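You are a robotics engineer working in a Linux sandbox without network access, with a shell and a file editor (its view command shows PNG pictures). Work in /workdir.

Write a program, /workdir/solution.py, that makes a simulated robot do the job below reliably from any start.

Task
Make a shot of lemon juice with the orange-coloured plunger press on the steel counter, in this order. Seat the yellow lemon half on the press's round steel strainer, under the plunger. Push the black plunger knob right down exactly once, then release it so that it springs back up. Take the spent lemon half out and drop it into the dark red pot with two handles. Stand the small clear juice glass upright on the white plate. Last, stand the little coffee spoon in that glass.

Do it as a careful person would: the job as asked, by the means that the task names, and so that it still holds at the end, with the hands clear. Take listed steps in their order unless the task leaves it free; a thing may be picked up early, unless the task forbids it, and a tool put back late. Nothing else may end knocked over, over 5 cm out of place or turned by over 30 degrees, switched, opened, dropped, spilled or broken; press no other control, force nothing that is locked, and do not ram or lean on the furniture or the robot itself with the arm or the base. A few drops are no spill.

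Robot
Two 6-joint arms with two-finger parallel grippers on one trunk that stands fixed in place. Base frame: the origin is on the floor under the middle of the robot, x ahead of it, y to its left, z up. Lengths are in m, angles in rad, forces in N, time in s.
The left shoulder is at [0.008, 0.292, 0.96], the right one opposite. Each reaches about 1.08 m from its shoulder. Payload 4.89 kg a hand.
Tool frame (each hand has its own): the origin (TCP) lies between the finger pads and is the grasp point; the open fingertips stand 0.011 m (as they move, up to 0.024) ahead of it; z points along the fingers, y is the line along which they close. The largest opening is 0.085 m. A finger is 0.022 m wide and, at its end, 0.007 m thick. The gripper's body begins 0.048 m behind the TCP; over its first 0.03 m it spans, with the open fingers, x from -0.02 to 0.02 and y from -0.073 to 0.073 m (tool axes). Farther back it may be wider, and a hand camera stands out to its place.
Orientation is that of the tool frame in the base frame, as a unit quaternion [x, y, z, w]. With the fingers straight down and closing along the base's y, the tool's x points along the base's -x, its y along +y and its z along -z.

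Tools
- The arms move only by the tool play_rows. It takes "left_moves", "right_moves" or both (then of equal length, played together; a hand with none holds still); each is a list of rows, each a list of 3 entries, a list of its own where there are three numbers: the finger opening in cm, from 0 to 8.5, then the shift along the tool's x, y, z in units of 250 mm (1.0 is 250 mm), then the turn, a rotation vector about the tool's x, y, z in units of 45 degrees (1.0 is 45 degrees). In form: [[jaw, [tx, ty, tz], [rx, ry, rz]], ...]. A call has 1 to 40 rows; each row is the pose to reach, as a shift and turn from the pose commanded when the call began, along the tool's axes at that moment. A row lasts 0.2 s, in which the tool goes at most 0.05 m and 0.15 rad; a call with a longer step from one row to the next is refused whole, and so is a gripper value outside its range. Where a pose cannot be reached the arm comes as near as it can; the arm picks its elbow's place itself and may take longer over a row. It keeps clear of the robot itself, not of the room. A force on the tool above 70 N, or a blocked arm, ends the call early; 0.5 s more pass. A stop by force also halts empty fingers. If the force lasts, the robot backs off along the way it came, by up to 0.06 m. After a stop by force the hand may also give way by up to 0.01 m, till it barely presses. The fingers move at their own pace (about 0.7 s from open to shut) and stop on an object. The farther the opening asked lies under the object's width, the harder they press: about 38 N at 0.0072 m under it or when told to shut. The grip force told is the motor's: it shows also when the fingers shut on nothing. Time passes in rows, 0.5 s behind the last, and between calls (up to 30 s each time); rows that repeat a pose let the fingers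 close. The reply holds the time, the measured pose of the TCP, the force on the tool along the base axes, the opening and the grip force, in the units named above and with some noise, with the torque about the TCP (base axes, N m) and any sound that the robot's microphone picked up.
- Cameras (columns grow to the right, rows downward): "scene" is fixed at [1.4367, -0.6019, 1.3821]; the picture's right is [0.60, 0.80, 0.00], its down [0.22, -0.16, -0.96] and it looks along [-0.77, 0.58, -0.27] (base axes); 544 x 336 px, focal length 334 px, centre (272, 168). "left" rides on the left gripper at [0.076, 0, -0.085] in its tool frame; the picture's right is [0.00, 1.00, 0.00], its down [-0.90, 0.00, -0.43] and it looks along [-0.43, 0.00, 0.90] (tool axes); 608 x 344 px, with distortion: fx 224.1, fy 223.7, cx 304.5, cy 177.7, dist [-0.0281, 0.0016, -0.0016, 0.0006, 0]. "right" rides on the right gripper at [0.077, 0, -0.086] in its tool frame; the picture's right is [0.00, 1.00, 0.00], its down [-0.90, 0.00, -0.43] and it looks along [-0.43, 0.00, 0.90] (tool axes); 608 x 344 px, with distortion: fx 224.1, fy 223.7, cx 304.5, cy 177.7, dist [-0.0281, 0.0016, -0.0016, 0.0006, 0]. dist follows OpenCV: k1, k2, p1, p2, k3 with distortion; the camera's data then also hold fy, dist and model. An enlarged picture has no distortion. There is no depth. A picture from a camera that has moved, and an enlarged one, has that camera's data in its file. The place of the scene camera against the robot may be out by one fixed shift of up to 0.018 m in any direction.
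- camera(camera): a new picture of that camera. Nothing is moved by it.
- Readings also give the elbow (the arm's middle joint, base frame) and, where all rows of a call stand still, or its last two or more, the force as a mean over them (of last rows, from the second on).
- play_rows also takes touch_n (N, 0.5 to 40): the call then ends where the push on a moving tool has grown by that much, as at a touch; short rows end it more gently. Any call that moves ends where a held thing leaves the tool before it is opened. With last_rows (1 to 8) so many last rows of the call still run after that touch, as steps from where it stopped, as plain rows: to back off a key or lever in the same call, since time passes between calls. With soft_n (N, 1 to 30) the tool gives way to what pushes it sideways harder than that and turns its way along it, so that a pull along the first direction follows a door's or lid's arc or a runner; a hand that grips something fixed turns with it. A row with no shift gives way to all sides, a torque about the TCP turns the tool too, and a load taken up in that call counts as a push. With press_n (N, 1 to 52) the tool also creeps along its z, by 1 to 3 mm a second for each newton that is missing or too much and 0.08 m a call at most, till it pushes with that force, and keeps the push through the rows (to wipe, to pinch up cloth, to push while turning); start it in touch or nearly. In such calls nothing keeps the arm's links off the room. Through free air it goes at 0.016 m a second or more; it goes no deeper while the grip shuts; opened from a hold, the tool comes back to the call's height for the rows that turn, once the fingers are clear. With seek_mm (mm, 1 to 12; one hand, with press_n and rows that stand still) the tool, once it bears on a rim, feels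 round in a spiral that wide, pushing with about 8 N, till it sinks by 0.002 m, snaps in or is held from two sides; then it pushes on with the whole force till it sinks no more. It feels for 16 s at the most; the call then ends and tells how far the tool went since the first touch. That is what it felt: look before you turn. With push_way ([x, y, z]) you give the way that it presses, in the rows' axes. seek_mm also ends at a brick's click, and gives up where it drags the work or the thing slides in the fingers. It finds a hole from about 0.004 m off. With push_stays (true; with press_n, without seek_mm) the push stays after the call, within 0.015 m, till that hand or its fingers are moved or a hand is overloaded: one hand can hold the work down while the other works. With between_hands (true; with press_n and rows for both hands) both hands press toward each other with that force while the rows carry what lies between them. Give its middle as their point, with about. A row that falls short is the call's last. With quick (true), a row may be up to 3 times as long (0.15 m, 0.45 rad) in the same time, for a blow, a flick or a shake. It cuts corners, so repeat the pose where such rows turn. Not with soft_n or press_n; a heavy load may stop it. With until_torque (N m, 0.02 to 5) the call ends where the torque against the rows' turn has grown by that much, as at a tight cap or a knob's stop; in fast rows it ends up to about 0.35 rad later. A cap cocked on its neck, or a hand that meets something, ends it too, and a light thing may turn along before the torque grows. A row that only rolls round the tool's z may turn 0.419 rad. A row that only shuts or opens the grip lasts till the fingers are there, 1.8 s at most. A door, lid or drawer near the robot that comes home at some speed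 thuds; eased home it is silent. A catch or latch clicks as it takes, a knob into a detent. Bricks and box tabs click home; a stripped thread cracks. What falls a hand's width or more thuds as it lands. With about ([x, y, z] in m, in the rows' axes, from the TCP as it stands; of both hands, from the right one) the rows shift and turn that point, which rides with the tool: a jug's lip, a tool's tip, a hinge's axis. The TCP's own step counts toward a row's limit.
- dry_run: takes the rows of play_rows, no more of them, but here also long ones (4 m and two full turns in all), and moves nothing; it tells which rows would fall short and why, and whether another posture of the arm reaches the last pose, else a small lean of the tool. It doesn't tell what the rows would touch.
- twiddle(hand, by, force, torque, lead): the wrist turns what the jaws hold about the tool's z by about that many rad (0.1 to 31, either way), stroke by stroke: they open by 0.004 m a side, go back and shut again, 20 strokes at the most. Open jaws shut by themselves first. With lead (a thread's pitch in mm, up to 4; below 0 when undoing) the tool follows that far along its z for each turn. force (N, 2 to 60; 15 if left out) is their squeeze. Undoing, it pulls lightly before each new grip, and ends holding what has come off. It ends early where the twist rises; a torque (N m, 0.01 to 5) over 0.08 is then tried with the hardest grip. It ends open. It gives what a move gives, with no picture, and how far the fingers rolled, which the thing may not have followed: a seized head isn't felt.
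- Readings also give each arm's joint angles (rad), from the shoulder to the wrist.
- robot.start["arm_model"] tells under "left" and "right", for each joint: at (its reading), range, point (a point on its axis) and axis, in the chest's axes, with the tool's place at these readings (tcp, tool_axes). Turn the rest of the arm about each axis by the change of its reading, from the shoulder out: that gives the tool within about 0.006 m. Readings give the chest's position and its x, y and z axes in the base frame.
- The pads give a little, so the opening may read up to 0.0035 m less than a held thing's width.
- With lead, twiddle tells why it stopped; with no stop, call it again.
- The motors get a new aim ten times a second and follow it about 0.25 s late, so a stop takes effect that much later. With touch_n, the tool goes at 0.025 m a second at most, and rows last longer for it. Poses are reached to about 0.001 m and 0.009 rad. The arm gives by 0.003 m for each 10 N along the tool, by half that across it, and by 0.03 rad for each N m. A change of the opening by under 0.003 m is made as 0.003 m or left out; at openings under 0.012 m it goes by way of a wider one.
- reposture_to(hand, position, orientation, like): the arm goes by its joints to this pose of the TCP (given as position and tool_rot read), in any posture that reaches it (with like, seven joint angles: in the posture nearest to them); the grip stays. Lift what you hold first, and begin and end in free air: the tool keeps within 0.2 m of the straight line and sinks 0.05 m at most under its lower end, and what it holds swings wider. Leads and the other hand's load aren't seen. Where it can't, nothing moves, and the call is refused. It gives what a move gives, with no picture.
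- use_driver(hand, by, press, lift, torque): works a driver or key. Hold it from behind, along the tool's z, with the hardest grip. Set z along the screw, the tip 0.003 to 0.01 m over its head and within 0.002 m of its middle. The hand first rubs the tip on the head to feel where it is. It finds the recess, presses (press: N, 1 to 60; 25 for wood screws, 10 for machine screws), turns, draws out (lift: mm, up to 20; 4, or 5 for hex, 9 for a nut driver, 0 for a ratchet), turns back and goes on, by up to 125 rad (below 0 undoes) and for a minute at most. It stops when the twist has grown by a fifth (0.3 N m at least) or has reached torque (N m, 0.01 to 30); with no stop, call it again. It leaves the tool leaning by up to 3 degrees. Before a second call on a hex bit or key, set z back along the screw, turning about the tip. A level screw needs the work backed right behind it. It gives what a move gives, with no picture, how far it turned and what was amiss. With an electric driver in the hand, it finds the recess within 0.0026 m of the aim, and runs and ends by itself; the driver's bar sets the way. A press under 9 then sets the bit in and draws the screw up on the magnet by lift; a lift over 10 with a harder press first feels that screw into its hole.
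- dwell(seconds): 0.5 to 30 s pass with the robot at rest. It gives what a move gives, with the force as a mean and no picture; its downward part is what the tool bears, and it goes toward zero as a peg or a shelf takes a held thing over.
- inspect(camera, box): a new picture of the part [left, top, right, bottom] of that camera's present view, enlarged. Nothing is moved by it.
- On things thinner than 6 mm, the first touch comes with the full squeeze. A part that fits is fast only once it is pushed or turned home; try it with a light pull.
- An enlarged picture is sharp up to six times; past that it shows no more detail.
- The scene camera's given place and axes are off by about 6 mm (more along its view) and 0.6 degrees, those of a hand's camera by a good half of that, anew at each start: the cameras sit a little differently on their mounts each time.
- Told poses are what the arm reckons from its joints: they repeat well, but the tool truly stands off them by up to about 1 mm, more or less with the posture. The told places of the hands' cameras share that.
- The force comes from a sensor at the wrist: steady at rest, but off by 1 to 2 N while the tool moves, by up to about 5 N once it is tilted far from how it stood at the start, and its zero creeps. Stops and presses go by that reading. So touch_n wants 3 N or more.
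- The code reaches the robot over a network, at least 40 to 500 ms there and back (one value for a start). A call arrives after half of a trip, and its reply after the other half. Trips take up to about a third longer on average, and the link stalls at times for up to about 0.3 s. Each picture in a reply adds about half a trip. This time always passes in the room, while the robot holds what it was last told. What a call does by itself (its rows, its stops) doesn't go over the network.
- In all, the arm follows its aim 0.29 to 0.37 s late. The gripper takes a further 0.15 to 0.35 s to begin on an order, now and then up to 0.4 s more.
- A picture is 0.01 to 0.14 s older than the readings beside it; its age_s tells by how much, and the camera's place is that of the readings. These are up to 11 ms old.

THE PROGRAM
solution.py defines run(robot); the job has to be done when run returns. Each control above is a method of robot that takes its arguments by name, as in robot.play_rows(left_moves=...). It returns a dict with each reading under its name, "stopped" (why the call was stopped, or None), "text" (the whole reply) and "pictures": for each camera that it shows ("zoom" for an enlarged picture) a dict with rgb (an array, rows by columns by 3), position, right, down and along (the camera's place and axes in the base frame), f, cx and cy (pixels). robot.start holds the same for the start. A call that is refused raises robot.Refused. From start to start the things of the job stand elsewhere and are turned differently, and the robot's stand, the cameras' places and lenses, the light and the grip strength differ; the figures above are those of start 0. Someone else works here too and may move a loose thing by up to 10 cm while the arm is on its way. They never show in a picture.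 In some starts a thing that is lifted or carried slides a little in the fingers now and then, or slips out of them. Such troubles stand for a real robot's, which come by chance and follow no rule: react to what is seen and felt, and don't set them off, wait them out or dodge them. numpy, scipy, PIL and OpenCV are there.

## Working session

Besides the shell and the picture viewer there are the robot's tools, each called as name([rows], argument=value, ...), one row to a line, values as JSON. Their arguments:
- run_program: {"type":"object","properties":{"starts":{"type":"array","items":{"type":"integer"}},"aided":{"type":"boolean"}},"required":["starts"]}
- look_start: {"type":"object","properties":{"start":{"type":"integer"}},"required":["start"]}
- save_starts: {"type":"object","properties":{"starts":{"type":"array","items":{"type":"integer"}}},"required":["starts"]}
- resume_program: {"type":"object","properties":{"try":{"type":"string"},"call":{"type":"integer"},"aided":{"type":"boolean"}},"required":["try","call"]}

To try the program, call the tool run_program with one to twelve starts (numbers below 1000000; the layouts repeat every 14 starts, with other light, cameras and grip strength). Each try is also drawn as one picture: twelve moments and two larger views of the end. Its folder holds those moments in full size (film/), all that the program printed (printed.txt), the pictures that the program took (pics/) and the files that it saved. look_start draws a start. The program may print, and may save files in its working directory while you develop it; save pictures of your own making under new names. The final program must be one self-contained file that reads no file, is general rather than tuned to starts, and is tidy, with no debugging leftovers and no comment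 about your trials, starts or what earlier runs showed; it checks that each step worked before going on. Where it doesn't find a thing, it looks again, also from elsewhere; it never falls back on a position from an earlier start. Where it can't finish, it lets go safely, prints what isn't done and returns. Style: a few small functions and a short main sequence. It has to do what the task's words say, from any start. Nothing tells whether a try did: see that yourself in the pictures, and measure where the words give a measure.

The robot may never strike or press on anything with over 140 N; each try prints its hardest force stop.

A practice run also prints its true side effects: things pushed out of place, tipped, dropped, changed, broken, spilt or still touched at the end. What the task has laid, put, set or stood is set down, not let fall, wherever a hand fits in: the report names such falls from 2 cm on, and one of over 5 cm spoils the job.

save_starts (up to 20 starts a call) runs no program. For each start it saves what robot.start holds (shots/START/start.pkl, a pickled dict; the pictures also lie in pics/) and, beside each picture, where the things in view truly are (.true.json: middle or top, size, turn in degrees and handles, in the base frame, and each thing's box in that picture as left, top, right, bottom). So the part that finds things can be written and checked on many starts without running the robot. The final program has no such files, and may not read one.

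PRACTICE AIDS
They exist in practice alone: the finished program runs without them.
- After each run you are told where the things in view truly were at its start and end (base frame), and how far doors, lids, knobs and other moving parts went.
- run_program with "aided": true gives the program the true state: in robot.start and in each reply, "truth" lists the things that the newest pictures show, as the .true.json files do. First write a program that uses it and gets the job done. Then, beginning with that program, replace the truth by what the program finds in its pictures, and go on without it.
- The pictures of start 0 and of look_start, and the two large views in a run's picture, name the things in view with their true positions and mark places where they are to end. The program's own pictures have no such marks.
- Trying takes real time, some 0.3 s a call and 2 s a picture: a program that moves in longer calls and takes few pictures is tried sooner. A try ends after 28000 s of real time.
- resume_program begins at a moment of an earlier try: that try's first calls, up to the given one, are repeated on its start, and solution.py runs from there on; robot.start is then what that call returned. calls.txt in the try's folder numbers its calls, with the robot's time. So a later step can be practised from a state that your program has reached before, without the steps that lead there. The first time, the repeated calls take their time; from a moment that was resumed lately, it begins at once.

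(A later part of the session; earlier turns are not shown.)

View /workdir/runs/016_start2/film.png

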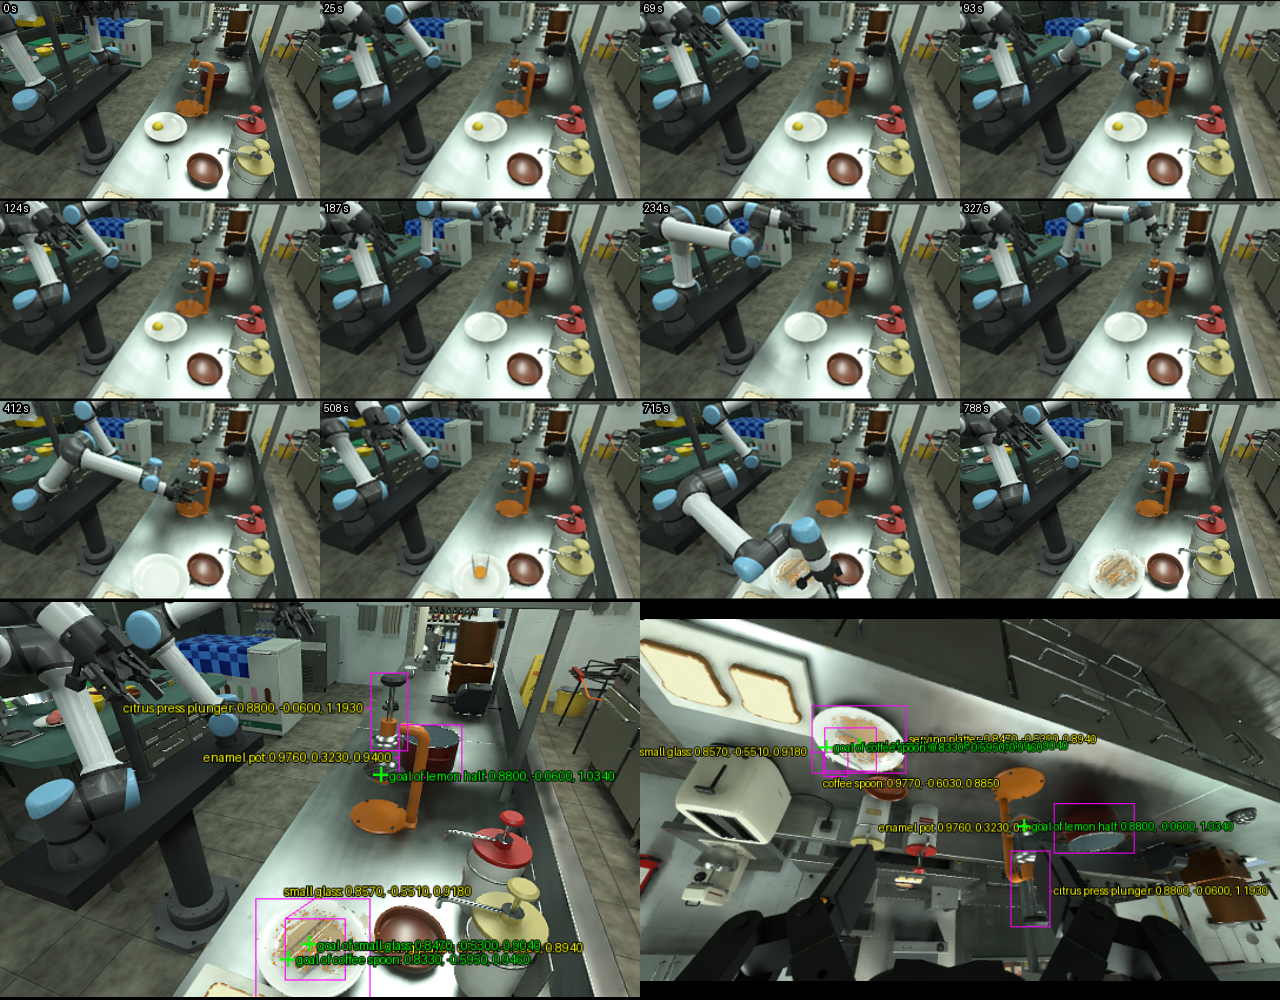

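```bash
cd /workdir && cat build.sh && wc -l dev/*.py && cat dev/p1_motion.py
```

```text
#!/bin/bash
# build.sh final | dev | hybrid
cd /workdir
cat dev/p1_motion.py dev/p2_see.py dev/p3_steps.py > solution.py
[ "$1" != final ] && cat dev/p4_dev.py >> solution.py
[ "$1" = hybrid ] && echo "HYBRID = True" >> solution.py
python -m py_compile solution.py && wc -l solution.py
  325 dev/aided.py
   67 dev/base.py
   48 dev/ds.py
   12 dev/e1.py
   13 dev/e2.py
   19 dev/e3.py
   27 dev/ev.py
   64 dev/fake.py
   63 dev/feas.py
   61 dev/kin.py
  218 dev/motion.py
  299 dev/p1_motion.py
   64 dev/p2_aided.py
  219 dev/p2_see.py
  433 dev/p3_steps.py
  102 dev/p4_dev.py
   21 dev/plans_test.py
   39 dev/t_cal.py
 2094 total
"""Make a shot of lemon juice with the plunger press and serve it on the plate with a spoon."""
from contextlib import suppress
from itertools import product

import cv2
import numpy as np
from scipy import ndimage
from scipy.spatial.transform import Rotation as Rot

UP = np.array([0.0, 0.0, 1.0])
AHEAD = np.array([1.0, 0.0, 0.0])
DEG = np.pi / 180

# Heights and sizes of the things, in metres.
COUNTER = 0.88
BASE_TOP, BASE_R, POST = COUNTER + 0.012, 0.087, 0.0965 * AHEAD
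GRATE, STRAINER_R = COUNTER + 0.154, 0.058
KNOB_TOP, STROKE = COUNTER + 0.415, 0.086
PLATE_FLOOR, PLATE_RIM, PLATE_R = COUNTER + 0.009, COUNTER + 0.028, 0.107
POT_RIM, POT_R = COUNTER + 0.12, 0.1
LEMON_R, LEMON_H = 0.029, 0.027
GLASS_FOOT_R, GLASS_R, GLASS_TAPER, GLASS_FLOOR = 0.027, 0.033, 0.06, 0.011
SPOON_LENGTH = 0.119
SPOON_SHAPE = np.array([[-59.5, -55.5, 4, 19, 22, 28, 37, 50, 59.5],      # from the handle's end to the bowl's tip
                        [2, 5.5, 2.2, 2.2, 5.5, 10.5, 12.7, 9.5, 1],      # half the width
                        [2, 2, 10, 6, 6.5, 7, 8, 9, 10]]) / 1000          # height as it lies

# The right arm; the left one is its mirror image.
SHOULDER = np.array([0.06, -0.42, 0.96])
UPPER_ARM, FOREARM, WRIST_OFFSET, WRIST_LINK, HAND = 0.425, 0.392, 0.134, 0.1, 0.242
JOINT_LOW = np.array([-2.9, -1.6, 0.25, -1.1, 0.3, -3.02])
JOINT_HIGH = np.array([2.9, 1.9, 2.7, 4.7, 2.47, 3.02])
OPEN = 0.085
EYE = np.array([0.077, 0, -0.0866])
EYE_AXES = np.array([[0, 1, 0], [-0.9025, 0, -0.4307], [-0.4307, 0, 0.9025]])
FRAME, FOCAL, FINGERS_BOX = np.array([608, 344]), 224, [124, 140, 484, 344]
AZIMUTHS = np.arange(-70, 71, 10) * DEG


class Trouble(Exception):
    """A step did not work."""


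# ---------------------------------------------------------------- geometry

def heading(angle):
    return np.stack([np.cos(angle), np.sin(angle), 0 * angle], axis=-1)


def bearing(vector):
    return np.arctan2(vector[1], vector[0])


def at(point, z):
    return np.array([point[0], point[1], z])


def apart(a, b):
    return np.hypot(a[0] - b[0], a[1] - b[1])


def grid(*ranges):
    return np.array(list(product(*[np.linspace(*r) for r in ranges])))


def aim(azimuth, pitch, camera=1):
    """Tool axes for fingers that close level; the camera is above them (1) or below (-1)."""
    z = heading(azimuth) * np.cos(pitch) - UP * np.sin(pitch)
    x = camera * (heading(azimuth) * np.sin(pitch) + UP * np.cos(pitch))
    return np.column_stack([x, np.cross(z, x), z])


def moved(pose, by):
    return pose[0] + by, pose[1]


def route(poses, step, turn):
    """Closely spaced poses along the straight ways between the given ones, without the first."""
    way = []
    for (p0, R0), (p1, R1) in zip(poses, poses[1:]):
        spin = Rot.from_matrix(R0.T @ R1).as_rotvec()
        n = int(np.ceil(max(1, np.linalg.norm(p1 - p0) / step, np.linalg.norm(spin) / turn)))
        way += [(p0 + (p1 - p0) * t, R0 @ Rot.from_rotvec(spin * t).as_matrix()) for t in np.arange(1, n + 1) / n]
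    return way


def tip_reach(opening):
    """How far the fingertips stand ahead of the TCP."""
    return 0.011 + 0.013 * np.sqrt(max(0.0, 1 - (opening / OPEN) ** 2))


# ---------------------------------------------------------------- one arm

class Arm:
    """An arm and its camera. Its wrist hangs under the hand or, flipped, stands over it."""

    def __init__(self, robot, side):
        self.robot, self.side, self.jaw = robot, side, OPEN
        self.mirror = np.array([1, 1 if side == 'right' else -1, 1])
        self.eye_shift, self.eye_turn, self.eye_trust = np.zeros(3), np.eye(3), 0.0
        self.carried = []
        self.read(robot.start)

    def read(self, reply):
        self.p = np.array(reply[self.side + '_position'])
        self.R = Rot.from_quat(reply[self.side + '_tool_rot']).as_matrix()
        self.q = np.delete(reply[self.side + '_joint angles'], 2)
        self.flipped = bool(self.q[4] < 0)
        self.force = np.array(reply[self.side + '_contact_force'])
        self.width, self.squeeze = reply[self.side + '_gripper_width'], reply[self.side + '_grasp_force']
        return reply

    def forward(self, q):
        """The tool's place and axes, and points along the forearm and wrist."""
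        out, inward = heading(q[0]), heading(q[0] + np.pi / 2)
        elbow = SHOULDER + UPPER_ARM * (np.sin(q[1]) * out + np.cos(q[1]) * UP)
        end = elbow + FOREARM * (np.sin(q[1] + q[2]) * out + np.cos(q[1] + q[2]) * UP)
        slope = q[3] - q[1] - q[2]
        link = np.cos(slope) * out + np.sin(slope) * UP
        z = np.sin(q[4]) * np.cross(inward, link) + np.cos(q[4]) * inward
        x = -link * np.cos(q[5]) - np.cross(z, link) * np.sin(q[5])
        wrist = end + WRIST_OFFSET * inward
        bones = np.vstack([np.linspace(elbow, end, 8), np.linspace(end - 0.02 * inward, wrist, 4),
                           np.linspace(wrist - 0.025 * link, wrist + WRIST_LINK * link, 4)]) * self.mirror
        x, z = x * self.mirror, z * self.mirror
        return bones[-1] + HAND * z, np.column_stack([x, np.cross(z, x), z]), bones

    def inverse(self, pose, flipped):
        """Joint angles for a pose with the elbow up, or None."""
        x, z = pose[1][:, 0] * self.mirror, pose[1][:, 2] * self.mirror
        centre = pose[0] * self.mirror - HAND * z - SHOULDER
        swing = bearing(centre) - np.arcsin(min(1, WRIST_OFFSET / np.hypot(*centre[:2])))
        out = heading(swing)
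        slope = np.arctan2(z @ out, -z[2]) - np.pi * flipped
        link = np.cos(slope) * out + np.sin(slope) * UP
        far, high = (centre - WRIST_LINK * link) @ out, centre[2] - WRIST_LINK * link[2]
        stretch = (far ** 2 + high ** 2 - UPPER_ARM ** 2 - FOREARM ** 2) / (2 * UPPER_ARM * FOREARM)
        bend = np.arccos(np.clip(stretch, -1, 1))
        lean = np.arctan2(far, high) - np.arctan2(FOREARM * np.sin(bend), UPPER_ARM + FOREARM * np.cos(bend))
        q = np.array([swing, lean, bend, slope + lean + bend, np.arccos(z @ heading(swing + np.pi / 2)),
                      np.arctan2(-x @ np.cross(z, link), -x @ link)])
        return q * [1, 1, 1, 1, 1 - 2 * flipped, 1] if np.all((q > JOINT_LOW) & (q < JOINT_HIGH)) else None

    def swing(self, *stations):
        """Poses along the way by the joints through the given joint angles."""
        poses, stations = [(self.p, self.R)], [self.q, *stations]
        for a, b in zip(stations, stations[1:]):
            n = int(np.ceil(max(1, np.linalg.norm((b - a)[:3]) / 0.04, np.linalg.norm(b - a) / 0.11)))
            poses += [self.forward(q)[:2] for q in np.linspace(a, b, n + 1)[1:]]
        return route(poses, 0.048, 0.145)

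    def rows(self, poses, **options):
        moves = [[float(100 * self.jaw), (self.R.T @ (p - self.p) / 0.25).tolist(),
                  (Rot.from_matrix(self.R.T @ R).as_rotvec() / (45 * DEG)).tolist()] for p, R in poses]
        reply = self.read(self.robot.play_rows(**{self.side + '_moves': moves}, **options))
        reached = np.argmin([np.linalg.norm(p - self.p) for p, _ in poses])
        self.carried = self.carried + poses[:reached + 1] if self.holds() else []
        return reply

    def play(self, poses, **options):
        """Run through closely spaced poses; tells whether a touch ended the move."""
        for first in range(0, len(poses), 22):
            reply = self.rows(poses[first:first + 22], **options)
            if reply['stopped'] and 'as much as was asked' in reply['stopped']:
                return True
            if reply['stopped']:
                raise Trouble(reply['stopped'].split(';')[0])
            if 'out of reach' in reply['text'] and np.linalg.norm(self.p - poses[first:first + 22][-1][0]) > 0.008:
                raise Trouble('a pose is out of reach')
        return False

    def go(self, *poses, step=0.035, **options):
        return self.play(route([(self.p, self.R), *poses], step, 0.13), **options)

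    def shift(self, by, **options):
        return self.go((self.p + by, self.R), **options)

    def creep(self, *poses, slack=0.0, step=0.005):
        """Go slowly where nothing should be met, or only within slack of the end."""
        if self.go(*poses, step=step, touch_n=6) and np.linalg.norm(self.p - poses[-1][0]) > slack:
            raise Trouble('something is in the way')

    def grip(self, jaw):
        self.jaw = jaw
        self.rows([(self.p, self.R)] * 4)

    def holds(self, narrowest=0.002):
        return self.squeeze > 4 and self.width > narrowest

    def prepare(self, jaw):
        """Set the opening for the next move, unless something is held."""
        self.jaw = self.jaw if self.holds() else jaw

    def rest(self, flipped, azimuth=None):
        """The parking pose in front of the counter, with the camera on it."""
        if flipped:
            return np.array([0.5, -0.35, 1.3]) * self.mirror, aim(15 * DEG * self.mirror[1], 20 * DEG)
        return np.array([0.47, -0.4, 1.3]) * self.mirror, aim(azimuth or 20 * DEG * self.mirror[1], 56 * DEG, -1)

    def is_parked(self):
        return np.linalg.norm(self.p - self.rest(self.flipped)[0]) < 0.01

    def flip(self):
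        """Change the wrist's posture between the two parking poses."""
        self.go(self.rest(self.flipped))
        p, R = self.rest(not self.flipped)
        self.read(self.robot.reposture_to(hand=self.side, position=p.tolist(), orientation=Rot.from_matrix(R).as_quat().tolist(),
                                          like=np.insert(self.inverse((p, R), not self.flipped), 2, 0).tolist()))

    def zoom(self, box):
        return self.robot.inspect(camera=self.side, box=np.ravel(box).astype(int).tolist())['pictures']['zoom']

    def picture(self, spot):
        """A picture of what stands round the spot, enlarged if that is far away; a parked hand first turns toward it."""
        toward = np.clip(bearing(spot[:3] - self.p), -50 * DEG, 50 * DEG)
        if self.is_parked() and not self.flipped and abs(toward - bearing(self.R[:, 2])) > 10 * DEG:
            self.go(self.rest(False, toward))
        *across, depth = EYE_AXES @ (self.R.T @ (spot[:3] + 0.04 * UP - self.p) - EYE)
        half = FRAME * np.clip(FOCAL * 0.17 / max(depth, 0.01) / FRAME[1], 0.1, 0.5)
        middle = np.clip(FRAME / 2 + FOCAL * np.array(across) / max(depth, 0.01), half, FRAME - half)
        return Picture(self.zoom([middle - half, middle + half]), self.eye_turn @ (EYE + self.eye_shift), EYE_AXES @ self.eye_turn.T)

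    def calibrate(self):
        """Learn from the open fingers where the camera sits; the clearest picture counts."""
        if self.width > OPEN - 0.001:
            trust, shift = camera_shift(Picture(self.zoom(FINGERS_BOX), EYE, EYE_AXES))
            if trust > self.eye_trust:
                self.eye_trust, self.eye_shift = trust, shift

    def align(self, seen, known):
        """Learn how the camera is turned from a far place that it saw beside where that is known to be."""
        turn, _ = Rot.align_vectors(self.R.T @ (known - self.p), self.R.T @ (seen - self.p))
        self.eye_turn = turn.as_matrix() @ self.eye_turn


# ---------------------------------------------------------------- keeping clear

def hand_outline(opening):
    """Points on the fingers, the gripper's body, its connector box and the camera, in the tool frame."""
    tip, half = tip_reach(opening), opening / 2
    finger = np.vstack([grid((-0.011, 0.011, 2), (half, half + 0.008, 2), (tip, tip - 0.038, 4)),
                        grid((-0.015, 0.015, 2), (half, half + 0.032, 3), (tip - 0.05, tip - 0.05, 1))])
    body = grid((-0.02, 0.02, 2), (-0.073, 0.073, 9), (-0.048, -0.095, 4))
    barrel = [0.0385 * heading(a) + z * UP for a in np.arange(16) * np.pi / 8 for z in (-0.106, -0.13, -0.16, -0.2)]
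    box = grid((-0.055, -0.037, 2), (-0.018, 0.018, 2), (-0.084, -0.122, 3))
    camera = [(x, y, z) for y in (-0.015, 0, 0.015) for x, z in (
        (0.1, -0.108), (0.076, -0.119), (0.066, -0.097), (0.079, -0.091), (0.092, -0.085), (0.05, -0.111))]
    return np.vstack([finger, finger * [1, -1, 1], body, barrel, box, camera])


WHOLE_HAND = hand_outline(OPEN)
WITHOUT_FINGERS = WHOLE_HAND[WHOLE_HAND[:, 2] < -0.045]


def distance(points, places):
    """How far each point is from the counter and from what stands on or over it."""
    x, y, z = (points - COUNTER * UP).T
    if 'press' not in places:
        return z

    def radius(centre):
        return np.hypot(x - centre[0], y - centre[1])

    def corner(a, b):
        return np.hypot(np.maximum(a, 0), np.maximum(b, 0)) + np.minimum(np.maximum(a, b), 0)

    def cylinder(centre, r, bottom, top):
        return corner(radius(centre) - r, np.maximum(z - top, bottom - z))

    press = places['press']
    counter = corner(press[0] - 0.245 - x, z - 0.035 * (y < press[1] - 0.56))
    shelf = corner(press[0] - 0.02 - x, np.maximum(0.53 - z, press[1] + 0.18 - y))
    pumps = corner(press[0] + 0.17 - x, np.maximum(z - 0.3, y - press[1] + 0.15))
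    funnel = np.maximum(cylinder(press, STRAINER_R, 0.118, 0.16), 0.574 * (radius(press) - 0.007) - 0.819 * (z - 0.118))
    cup = np.maximum(cylinder(press, 0.043, 0.245, 0.272), 0.7 * (radius(press) - 0.043 + z - 0.252))
    gaps = [counter, shelf, pumps, funnel, cup, cylinder(press, BASE_R, -1, 0.017), cylinder(press + POST, 0.015, -1, 0.305),
            cylinder(press, 0.02, 0.27, 0.305), cylinder(press, 0.008, 0.27, 0.4), cylinder(press, 0.03, 0.395, 0.415)]
    if 'pot' in places:
        gaps += [corner(np.abs(radius(places['pot']) - POT_R + 0.003) - 0.003, z - 0.12),
                 corner(np.abs(radius(places['pot']) - 0.122) - 0.023, np.abs(z - 0.083) - 0.013)]
    for name, r, top in (('plate', 0.11, 0.028), ('lemon', LEMON_R, 0.036), ('glass', GLASS_R, 0.112)):
        if name in places:
            gaps.append(cylinder(places[name], r, -1, top))
    return np.min(gaps, axis=0)


def risk(arm, flipped, poses, places, outline):
    """Grows as the hand or the arm comes near things along the poses; endless where the arm cannot follow them."""
    angles = [arm.inverse(pose, flipped) for pose in poses]
    if any(q is None for q in angles) or np.abs(np.diff(angles, axis=0)).max(initial=0) > 2:
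        return np.inf
    hand = distance(np.vstack([p + outline @ R.T for p, R in poses]), places).reshape(len(poses), -1).min(axis=1)
    links = distance(np.vstack([arm.forward(q)[2] for q in angles]), places).reshape(len(poses), -1).min(axis=1) - 0.055
    return np.inf if min(hand.min(), links.min()) < -0.005 else np.sum(np.exp(-hand / 0.007) + np.exp(-links / 0.012))


def drawn_in(q):
    """The same heading and hand, with the arm folded back from the counter."""
    return np.array([q[0], -0.15, 1.95, max(JOINT_LOW[3], q[3] - q[1] - q[2] + 1.8), q[4], q[5]])
```

```bash
cd /workdir && cat dev/p2_see.py
```

```text
# ---------------------------------------------------------------- pictures

AROUND = heading(np.arange(48) * np.pi / 24)


class Picture:
    """A white-balanced picture from a hand's camera, whose mount in the tool frame is given."""

    def __init__(self, data, eye, eye_axes):
        self.R = np.column_stack([data['right'], data['down'], data['along']]) @ EYE_AXES
        self.p = data['position'] - self.R @ EYE
        self.eye, self.axes = self.p + self.R @ eye, eye_axes @ self.R.T
        self.f, self.centre = data['f'], complex(data['cx'] - 0.5, data['cy'] - 0.5)
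        rgb = data['rgb'].astype(np.float32)
        low, high = rgb.min(axis=2), rgb.max(axis=2)
        grey = np.median(rgb[(low > 0.55 * high) & (high < 235)], axis=0)
        self.light = np.log(rgb.mean(axis=2) + 10)
        self.rgb = cv2.GaussianBlur(rgb * grey.mean() / grey, (0, 0), 0.8)
        self.hue, self.saturation, _ = cv2.split(cv2.cvtColor(self.rgb, cv2.COLOR_RGB2HSV))

    def pixels(self, points):
        """Where points appear, as column + i row."""
        right, down, depth = np.moveaxis((points - self.eye) @ self.axes.T, -1, 0)
        return self.centre + self.f * (right + 1j * down) / np.maximum(depth, 0.01)

    def pixel_size(self, point):
        return np.linalg.norm(point - self.eye) / self.f

    def sample(self, image, points):
        pixels = self.pixels(points)
        return ndimage.map_coordinates(image, [pixels.imag, pixels.real], order=1, cval=np.nan)

    def tint(self, hue, spread):
        off = (self.hue - hue + 180) % 360 - 180
        return np.exp(-(off / spread) ** 4) * ramp(self.saturation, 0.22, 0.5)

    def outline(self, profile, places, margin):
        """Points just inside and just outside the outline of a round thing (radii and heights) at each place."""
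        r, z = np.array(profile).T
        away = (places - self.eye)[:, None]
        ring = np.argmax(((away * AROUND).sum(axis=2, keepdims=True) + r) / (-away[..., 2:] - z), axis=2)
        return [places[:, None] + (r[ring, None] + out) * AROUND + z[ring, None] * UP for out in (-margin, margin)]

    def along_lines(self, edges, lines):
        """How well the edges follow each piece of the given lines, from -1 to 1."""
        turn = np.diff(self.pixels(lines), axis=-1) ** 2
        return np.nan_to_num(-np.real(self.sample(edges, (lines[..., 1:, :] + lines[..., :-1, :]) / 2) * np.abs(turn) / turn))


def ramp(values, low, high):
    return np.nan_to_num(np.clip((values - low) / (high - low), 0, 1))


def edge_map(image, blur, contrast):
    """Twice the direction of the slope at each pixel, as a complex number that nears size 1 at a clear edge."""
    slope = blur * (ndimage.gaussian_filter(image, blur, order=(0, 1)) + 1j * ndimage.gaussian_filter(image, blur, order=(1, 0)))
    faint = contrast + 2 * np.nanpercentile(np.abs(slope), 30)
    return ndimage.gaussian_filter(slope ** 2, blur) / (ndimage.gaussian_filter(np.abs(slope) ** 2, blur) + faint ** 2)


def camera_shift(picture):
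    """How clearly the edges of the open fingers show, and how far they put the camera from its told place."""
    pad = np.array([[(11, 50, 8), (11, 50, -25)], [(11, 44, 8), (11, 44, -25)], [(8, 43, 10.5), (-6, 43, 10.5)],
                    [(-11, 43, 5), (-11, 43, -25)], [(11, 45, 10.5), (11, 49, 10.5)], [(11, 45, -27), (11, 49, -27)]]) / 1000
    lines = np.linspace(*np.vstack([pad, pad * [1, -1, 1]]).swapaxes(0, 1), 6, axis=1)
    shift = np.zeros(3)
    for step, count in ((0.0015, 9), (0.0005, 6), (0.00015, 4)):
        edges = edge_map(picture.light, max(0.8, 0.6 * step / picture.pixel_size(picture.p)), 0.1)
        shifts = shift + grid(*[(-step * count, step * count, 2 * count + 1)] * 3)
        seen = picture.p + (lines - shifts[:, None, None]) @ picture.R.T
        scores = np.maximum(picture.along_lines(edges, seen), 0).mean(axis=(1, 2))
        shift = shifts[np.argmax(scores)]
    return scores.max(), shift


# ---------------------------------------------------------------- finding things
# A finder searches round a spot and gives a score, over 1 for a good match, and the place of the thing's foot.

def ground(points, places):
    """The points, brought down on the counter, the plate or the press's base."""
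    z = np.full(points.shape[:-1], COUNTER)
    for name, radii, heights in (('plate', (0.07, PLATE_R), (PLATE_FLOOR, PLATE_RIM)), ('press', (0, BASE_R), (BASE_TOP, BASE_TOP))):
        if name in places:
            z = np.maximum(z, np.interp(np.linalg.norm((points - places[name])[..., :2], axis=-1), radii, heights, right=0))
    return np.concatenate([points[..., :2], z[..., None]], axis=-1)


def scan(rate, spot, reach, first_step, places=None):
    """The best rated place within reach of a spot, at its height or else on the ground, in ever finer steps."""
    for step in (first_step, 0.002, 0.0007):
        span = (-reach, reach, int(2 * reach / step) + 1)
        spots = spot + grid(span, span, (0, 0, 1))
        spots = spots if places is None else ground(spots, places)
        scores = rate(spots, step)
        spot, reach = spots[np.argmax(scores)], 2 * step
    return scores.max(), spot


def round_thing(picture, image, profile, compare, least_margin=0.002):
    """Rates places by comparing the image just inside and outside a round thing's outline."""
    def rate(spots, step):
        margin = max(least_margin, step, 2.5 * picture.pixel_size(spots.mean(axis=0)))
        return compare(*[picture.sample(image, points) for points in picture.outline(profile, spots, margin)]).mean(axis=1)
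    return rate


def stands_out(inside, outside):
    return ramp(inside - outside, 0, 1)


def find_press(picture, spot, reach, places):
    orange = picture.tint(27, 12)
    score, base = scan(round_thing(picture, orange, [(BASE_R, -0.006), (BASE_R - 0.005, 0)], stands_out), at(spot, BASE_TOP), reach, 0.006)
    post = np.nan_to_num(picture.sample(picture.tint(24, 14), np.linspace(base + POST, base + POST + 0.09 * UP)))
    return score * (0.5 + 0.5 * post.mean()) / 0.36, base


def find_plate(picture, spot, reach, places):
    def brighter(inside, outside):
        return ramp(inside - outside, 0, 0.35) * ramp(inside, 4.5, 5.0)

    white = picture.light - 2 * np.maximum(picture.saturation - 0.2, 0)
    score, place = scan(round_thing(picture, white, [(PLATE_R, PLATE_RIM - COUNTER)], brighter, 0.005), at(spot, COUNTER), reach, 0.006)
    return score / 0.5, place


def find_pot(picture, spot, reach, places):
    def bluer(inside, outside):
        return ramp(inside - outside, 0, 0.12) * ramp(inside, 0, 0.05)

    red, _, blue = cv2.split(picture.rgb)
    rate = round_thing(picture, (blue - red) / (blue + red + 20), [(POT_R - 0.005, POT_RIM - COUNTER)], bluer, 0.007)
    score, place = scan(rate, at(spot, COUNTER), reach, 0.006)
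    return score / 0.4, place


def find_lemon(picture, spot, reach, places):
    dome = [(LEMON_R * np.cos(a), LEMON_H * np.sin(a)) for a in np.linspace(0, 1.4, 8)]
    rate = round_thing(picture, picture.tint(52, 15), dome, stands_out)
    finds = [scan(rate, spot, reach, 0.005, places)]
    if apart(spot, places['press']) < reach + STRAINER_R:
        finds.append(scan(rate, at(places['press'], GRATE), 0.03, 0.005))
    score, place = max(finds, key=lambda find: find[0])
    return score / 0.35, place


def find_glass(picture, spot, reach, places):
    """The clear glass shows only as thin lines along its sides and round its foot, with calm beside them."""
    edges = edge_map(picture.light, max(0.9, 0.0006 / picture.pixel_size(spot)), 0.002)
    heights = np.linspace(0.004, 0.09, 16)[:, None]

    def rate(spots, step):
        toward = (picture.eye - spots).T
        flank = np.arccos(np.minimum(1, (GLASS_FOOT_R + GLASS_TAPER * toward[2]) / np.hypot(*toward[:2])))
        flanks = heading(bearing(toward)[:, None] + flank[:, None] * [-1, 1])[:, :, None]
        front = heading(bearing(toward)[:, None] + flank[:, None] * np.linspace(-1, 1, 13))

        def sides(out):
            return picture.along_lines(edges, spots[:, None, None] + flanks * (GLASS_FOOT_R + GLASS_TAPER * heights + out) + heights * UP)

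        def foot(out, up):
            return picture.along_lines(edges, spots[:, None] + front * (GLASS_FOOT_R + out) + up * UP).mean(axis=1)

        walls = ((sides(0) + sides(-0.0025)) / 2 - 0.8 * np.maximum(sides(0.004), 0)).mean(axis=2)
        return (walls.min(axis=1) + walls.mean(axis=1)) / 2 + 0.2 * (foot(-0.001, 0.001) + foot(-0.004, 0.005) - foot(0.005, 0))

    score, place = scan(rate, spot, reach, 0.002, places)
    return score / 0.3, place


def find_spoon(picture, spot, reach, places):
    """Match the spoon's outline, at every turn, with a view from above; the place ends with its heading toward the bowl."""
    half, step = int((reach + 0.07) / 0.0012), 0.0012
    span = (-half * step, half * step, 2 * half + 1)
    floor = ground(spot + grid(span, span, (0, 0, 1)), places).reshape(span[2], span[2], 3).swapaxes(0, 1)
    edges = np.nan_to_num(edge_map(picture.sample(picture.light, floor), 0.8, 0.008))
    along = np.linspace(-1, 1, 41) * SPOON_LENGTH / 2
    width, height = [np.interp(along, SPOON_SHAPE[0], values) for values in SPOON_SHAPE[1:]]
    away = (spot - picture.eye) / (picture.eye[2] - spot[2])

    def kernel(turn, margin, weight):
        side = along * (1 + margin / 0.05) + 1j * (width + margin)
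        loop = np.r_[side, side[::-1].conj()] * np.exp(1j * turn) + np.r_[height, height[::-1]] * complex(*away[:2])
        cells, image = np.round((loop[1:] + loop[:-1]) / 2 / step) + 75 + 75j, np.zeros((151, 151), complex)
        np.add.at(image, (cells.imag.astype(int).clip(0, 150), cells.real.astype(int).clip(0, 150)), weight(np.diff(loop)) / len(cells))
        return image

    def correlate(image, weights):
        return cv2.filter2D(image.astype(np.float32), -1, weights.astype(np.float32), borderType=cv2.BORDER_CONSTANT)

    finds = []
    for turn in np.arange(0, 360, 3) * DEG:
        rim = kernel(turn, 0, lambda pieces: -(pieces / np.abs(pieces)) ** 2)
        scores = (correlate(edges.real, rim.real) + correlate(edges.imag, rim.imag)
                  - 0.6 * correlate(np.abs(edges), kernel(turn, 0.009, np.ones_like).real))[58:-58, 58:-58]
        row, column = np.unravel_index(scores.argmax(), scores.shape)
        finds.append((scores.max() / 0.2, np.r_[floor[row + 58, column + 58], turn]))
    return max(finds, key=lambda find: find[0])


FINDERS = dict(press=find_press, plate=find_plate, pot=find_pot, lemon=find_lemon, glass=find_glass, spoon=find_spoon)


def has_juice(picture, glass):
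    """Juice is a yellower disc than the base round the glass."""
    hue = (picture.hue + 180) % 360
    inside, beside = [picture.sample(hue, glass + r * AROUND + z * UP) for r, z in ((0.012, 0.016), (0.045, 0))]
    return np.nanmedian(inside) - np.nanmedian(beside) > 4


def spoon_stands_in(picture, glass):
    """The handle shows as a line from the glass's middle up over its rim."""
    edges = edge_map(picture.light, max(0.9, 0.001 / picture.pixel_size(glass)), 0.01)
    feet = glass + GLASS_FLOOR * UP + grid((-0.012, 0.012, 9), (-0.012, 0.012, 9), (0, 0, 1))[:, None]
    rims = glass + 0.1 * UP + GLASS_R * AROUND
    lines = np.linspace(feet + 0.5 * (rims - feet), feet + 1.25 * (rims - feet), 16, axis=2)
    return picture.along_lines(edges, lines).mean(axis=2).max() > 0.6
```

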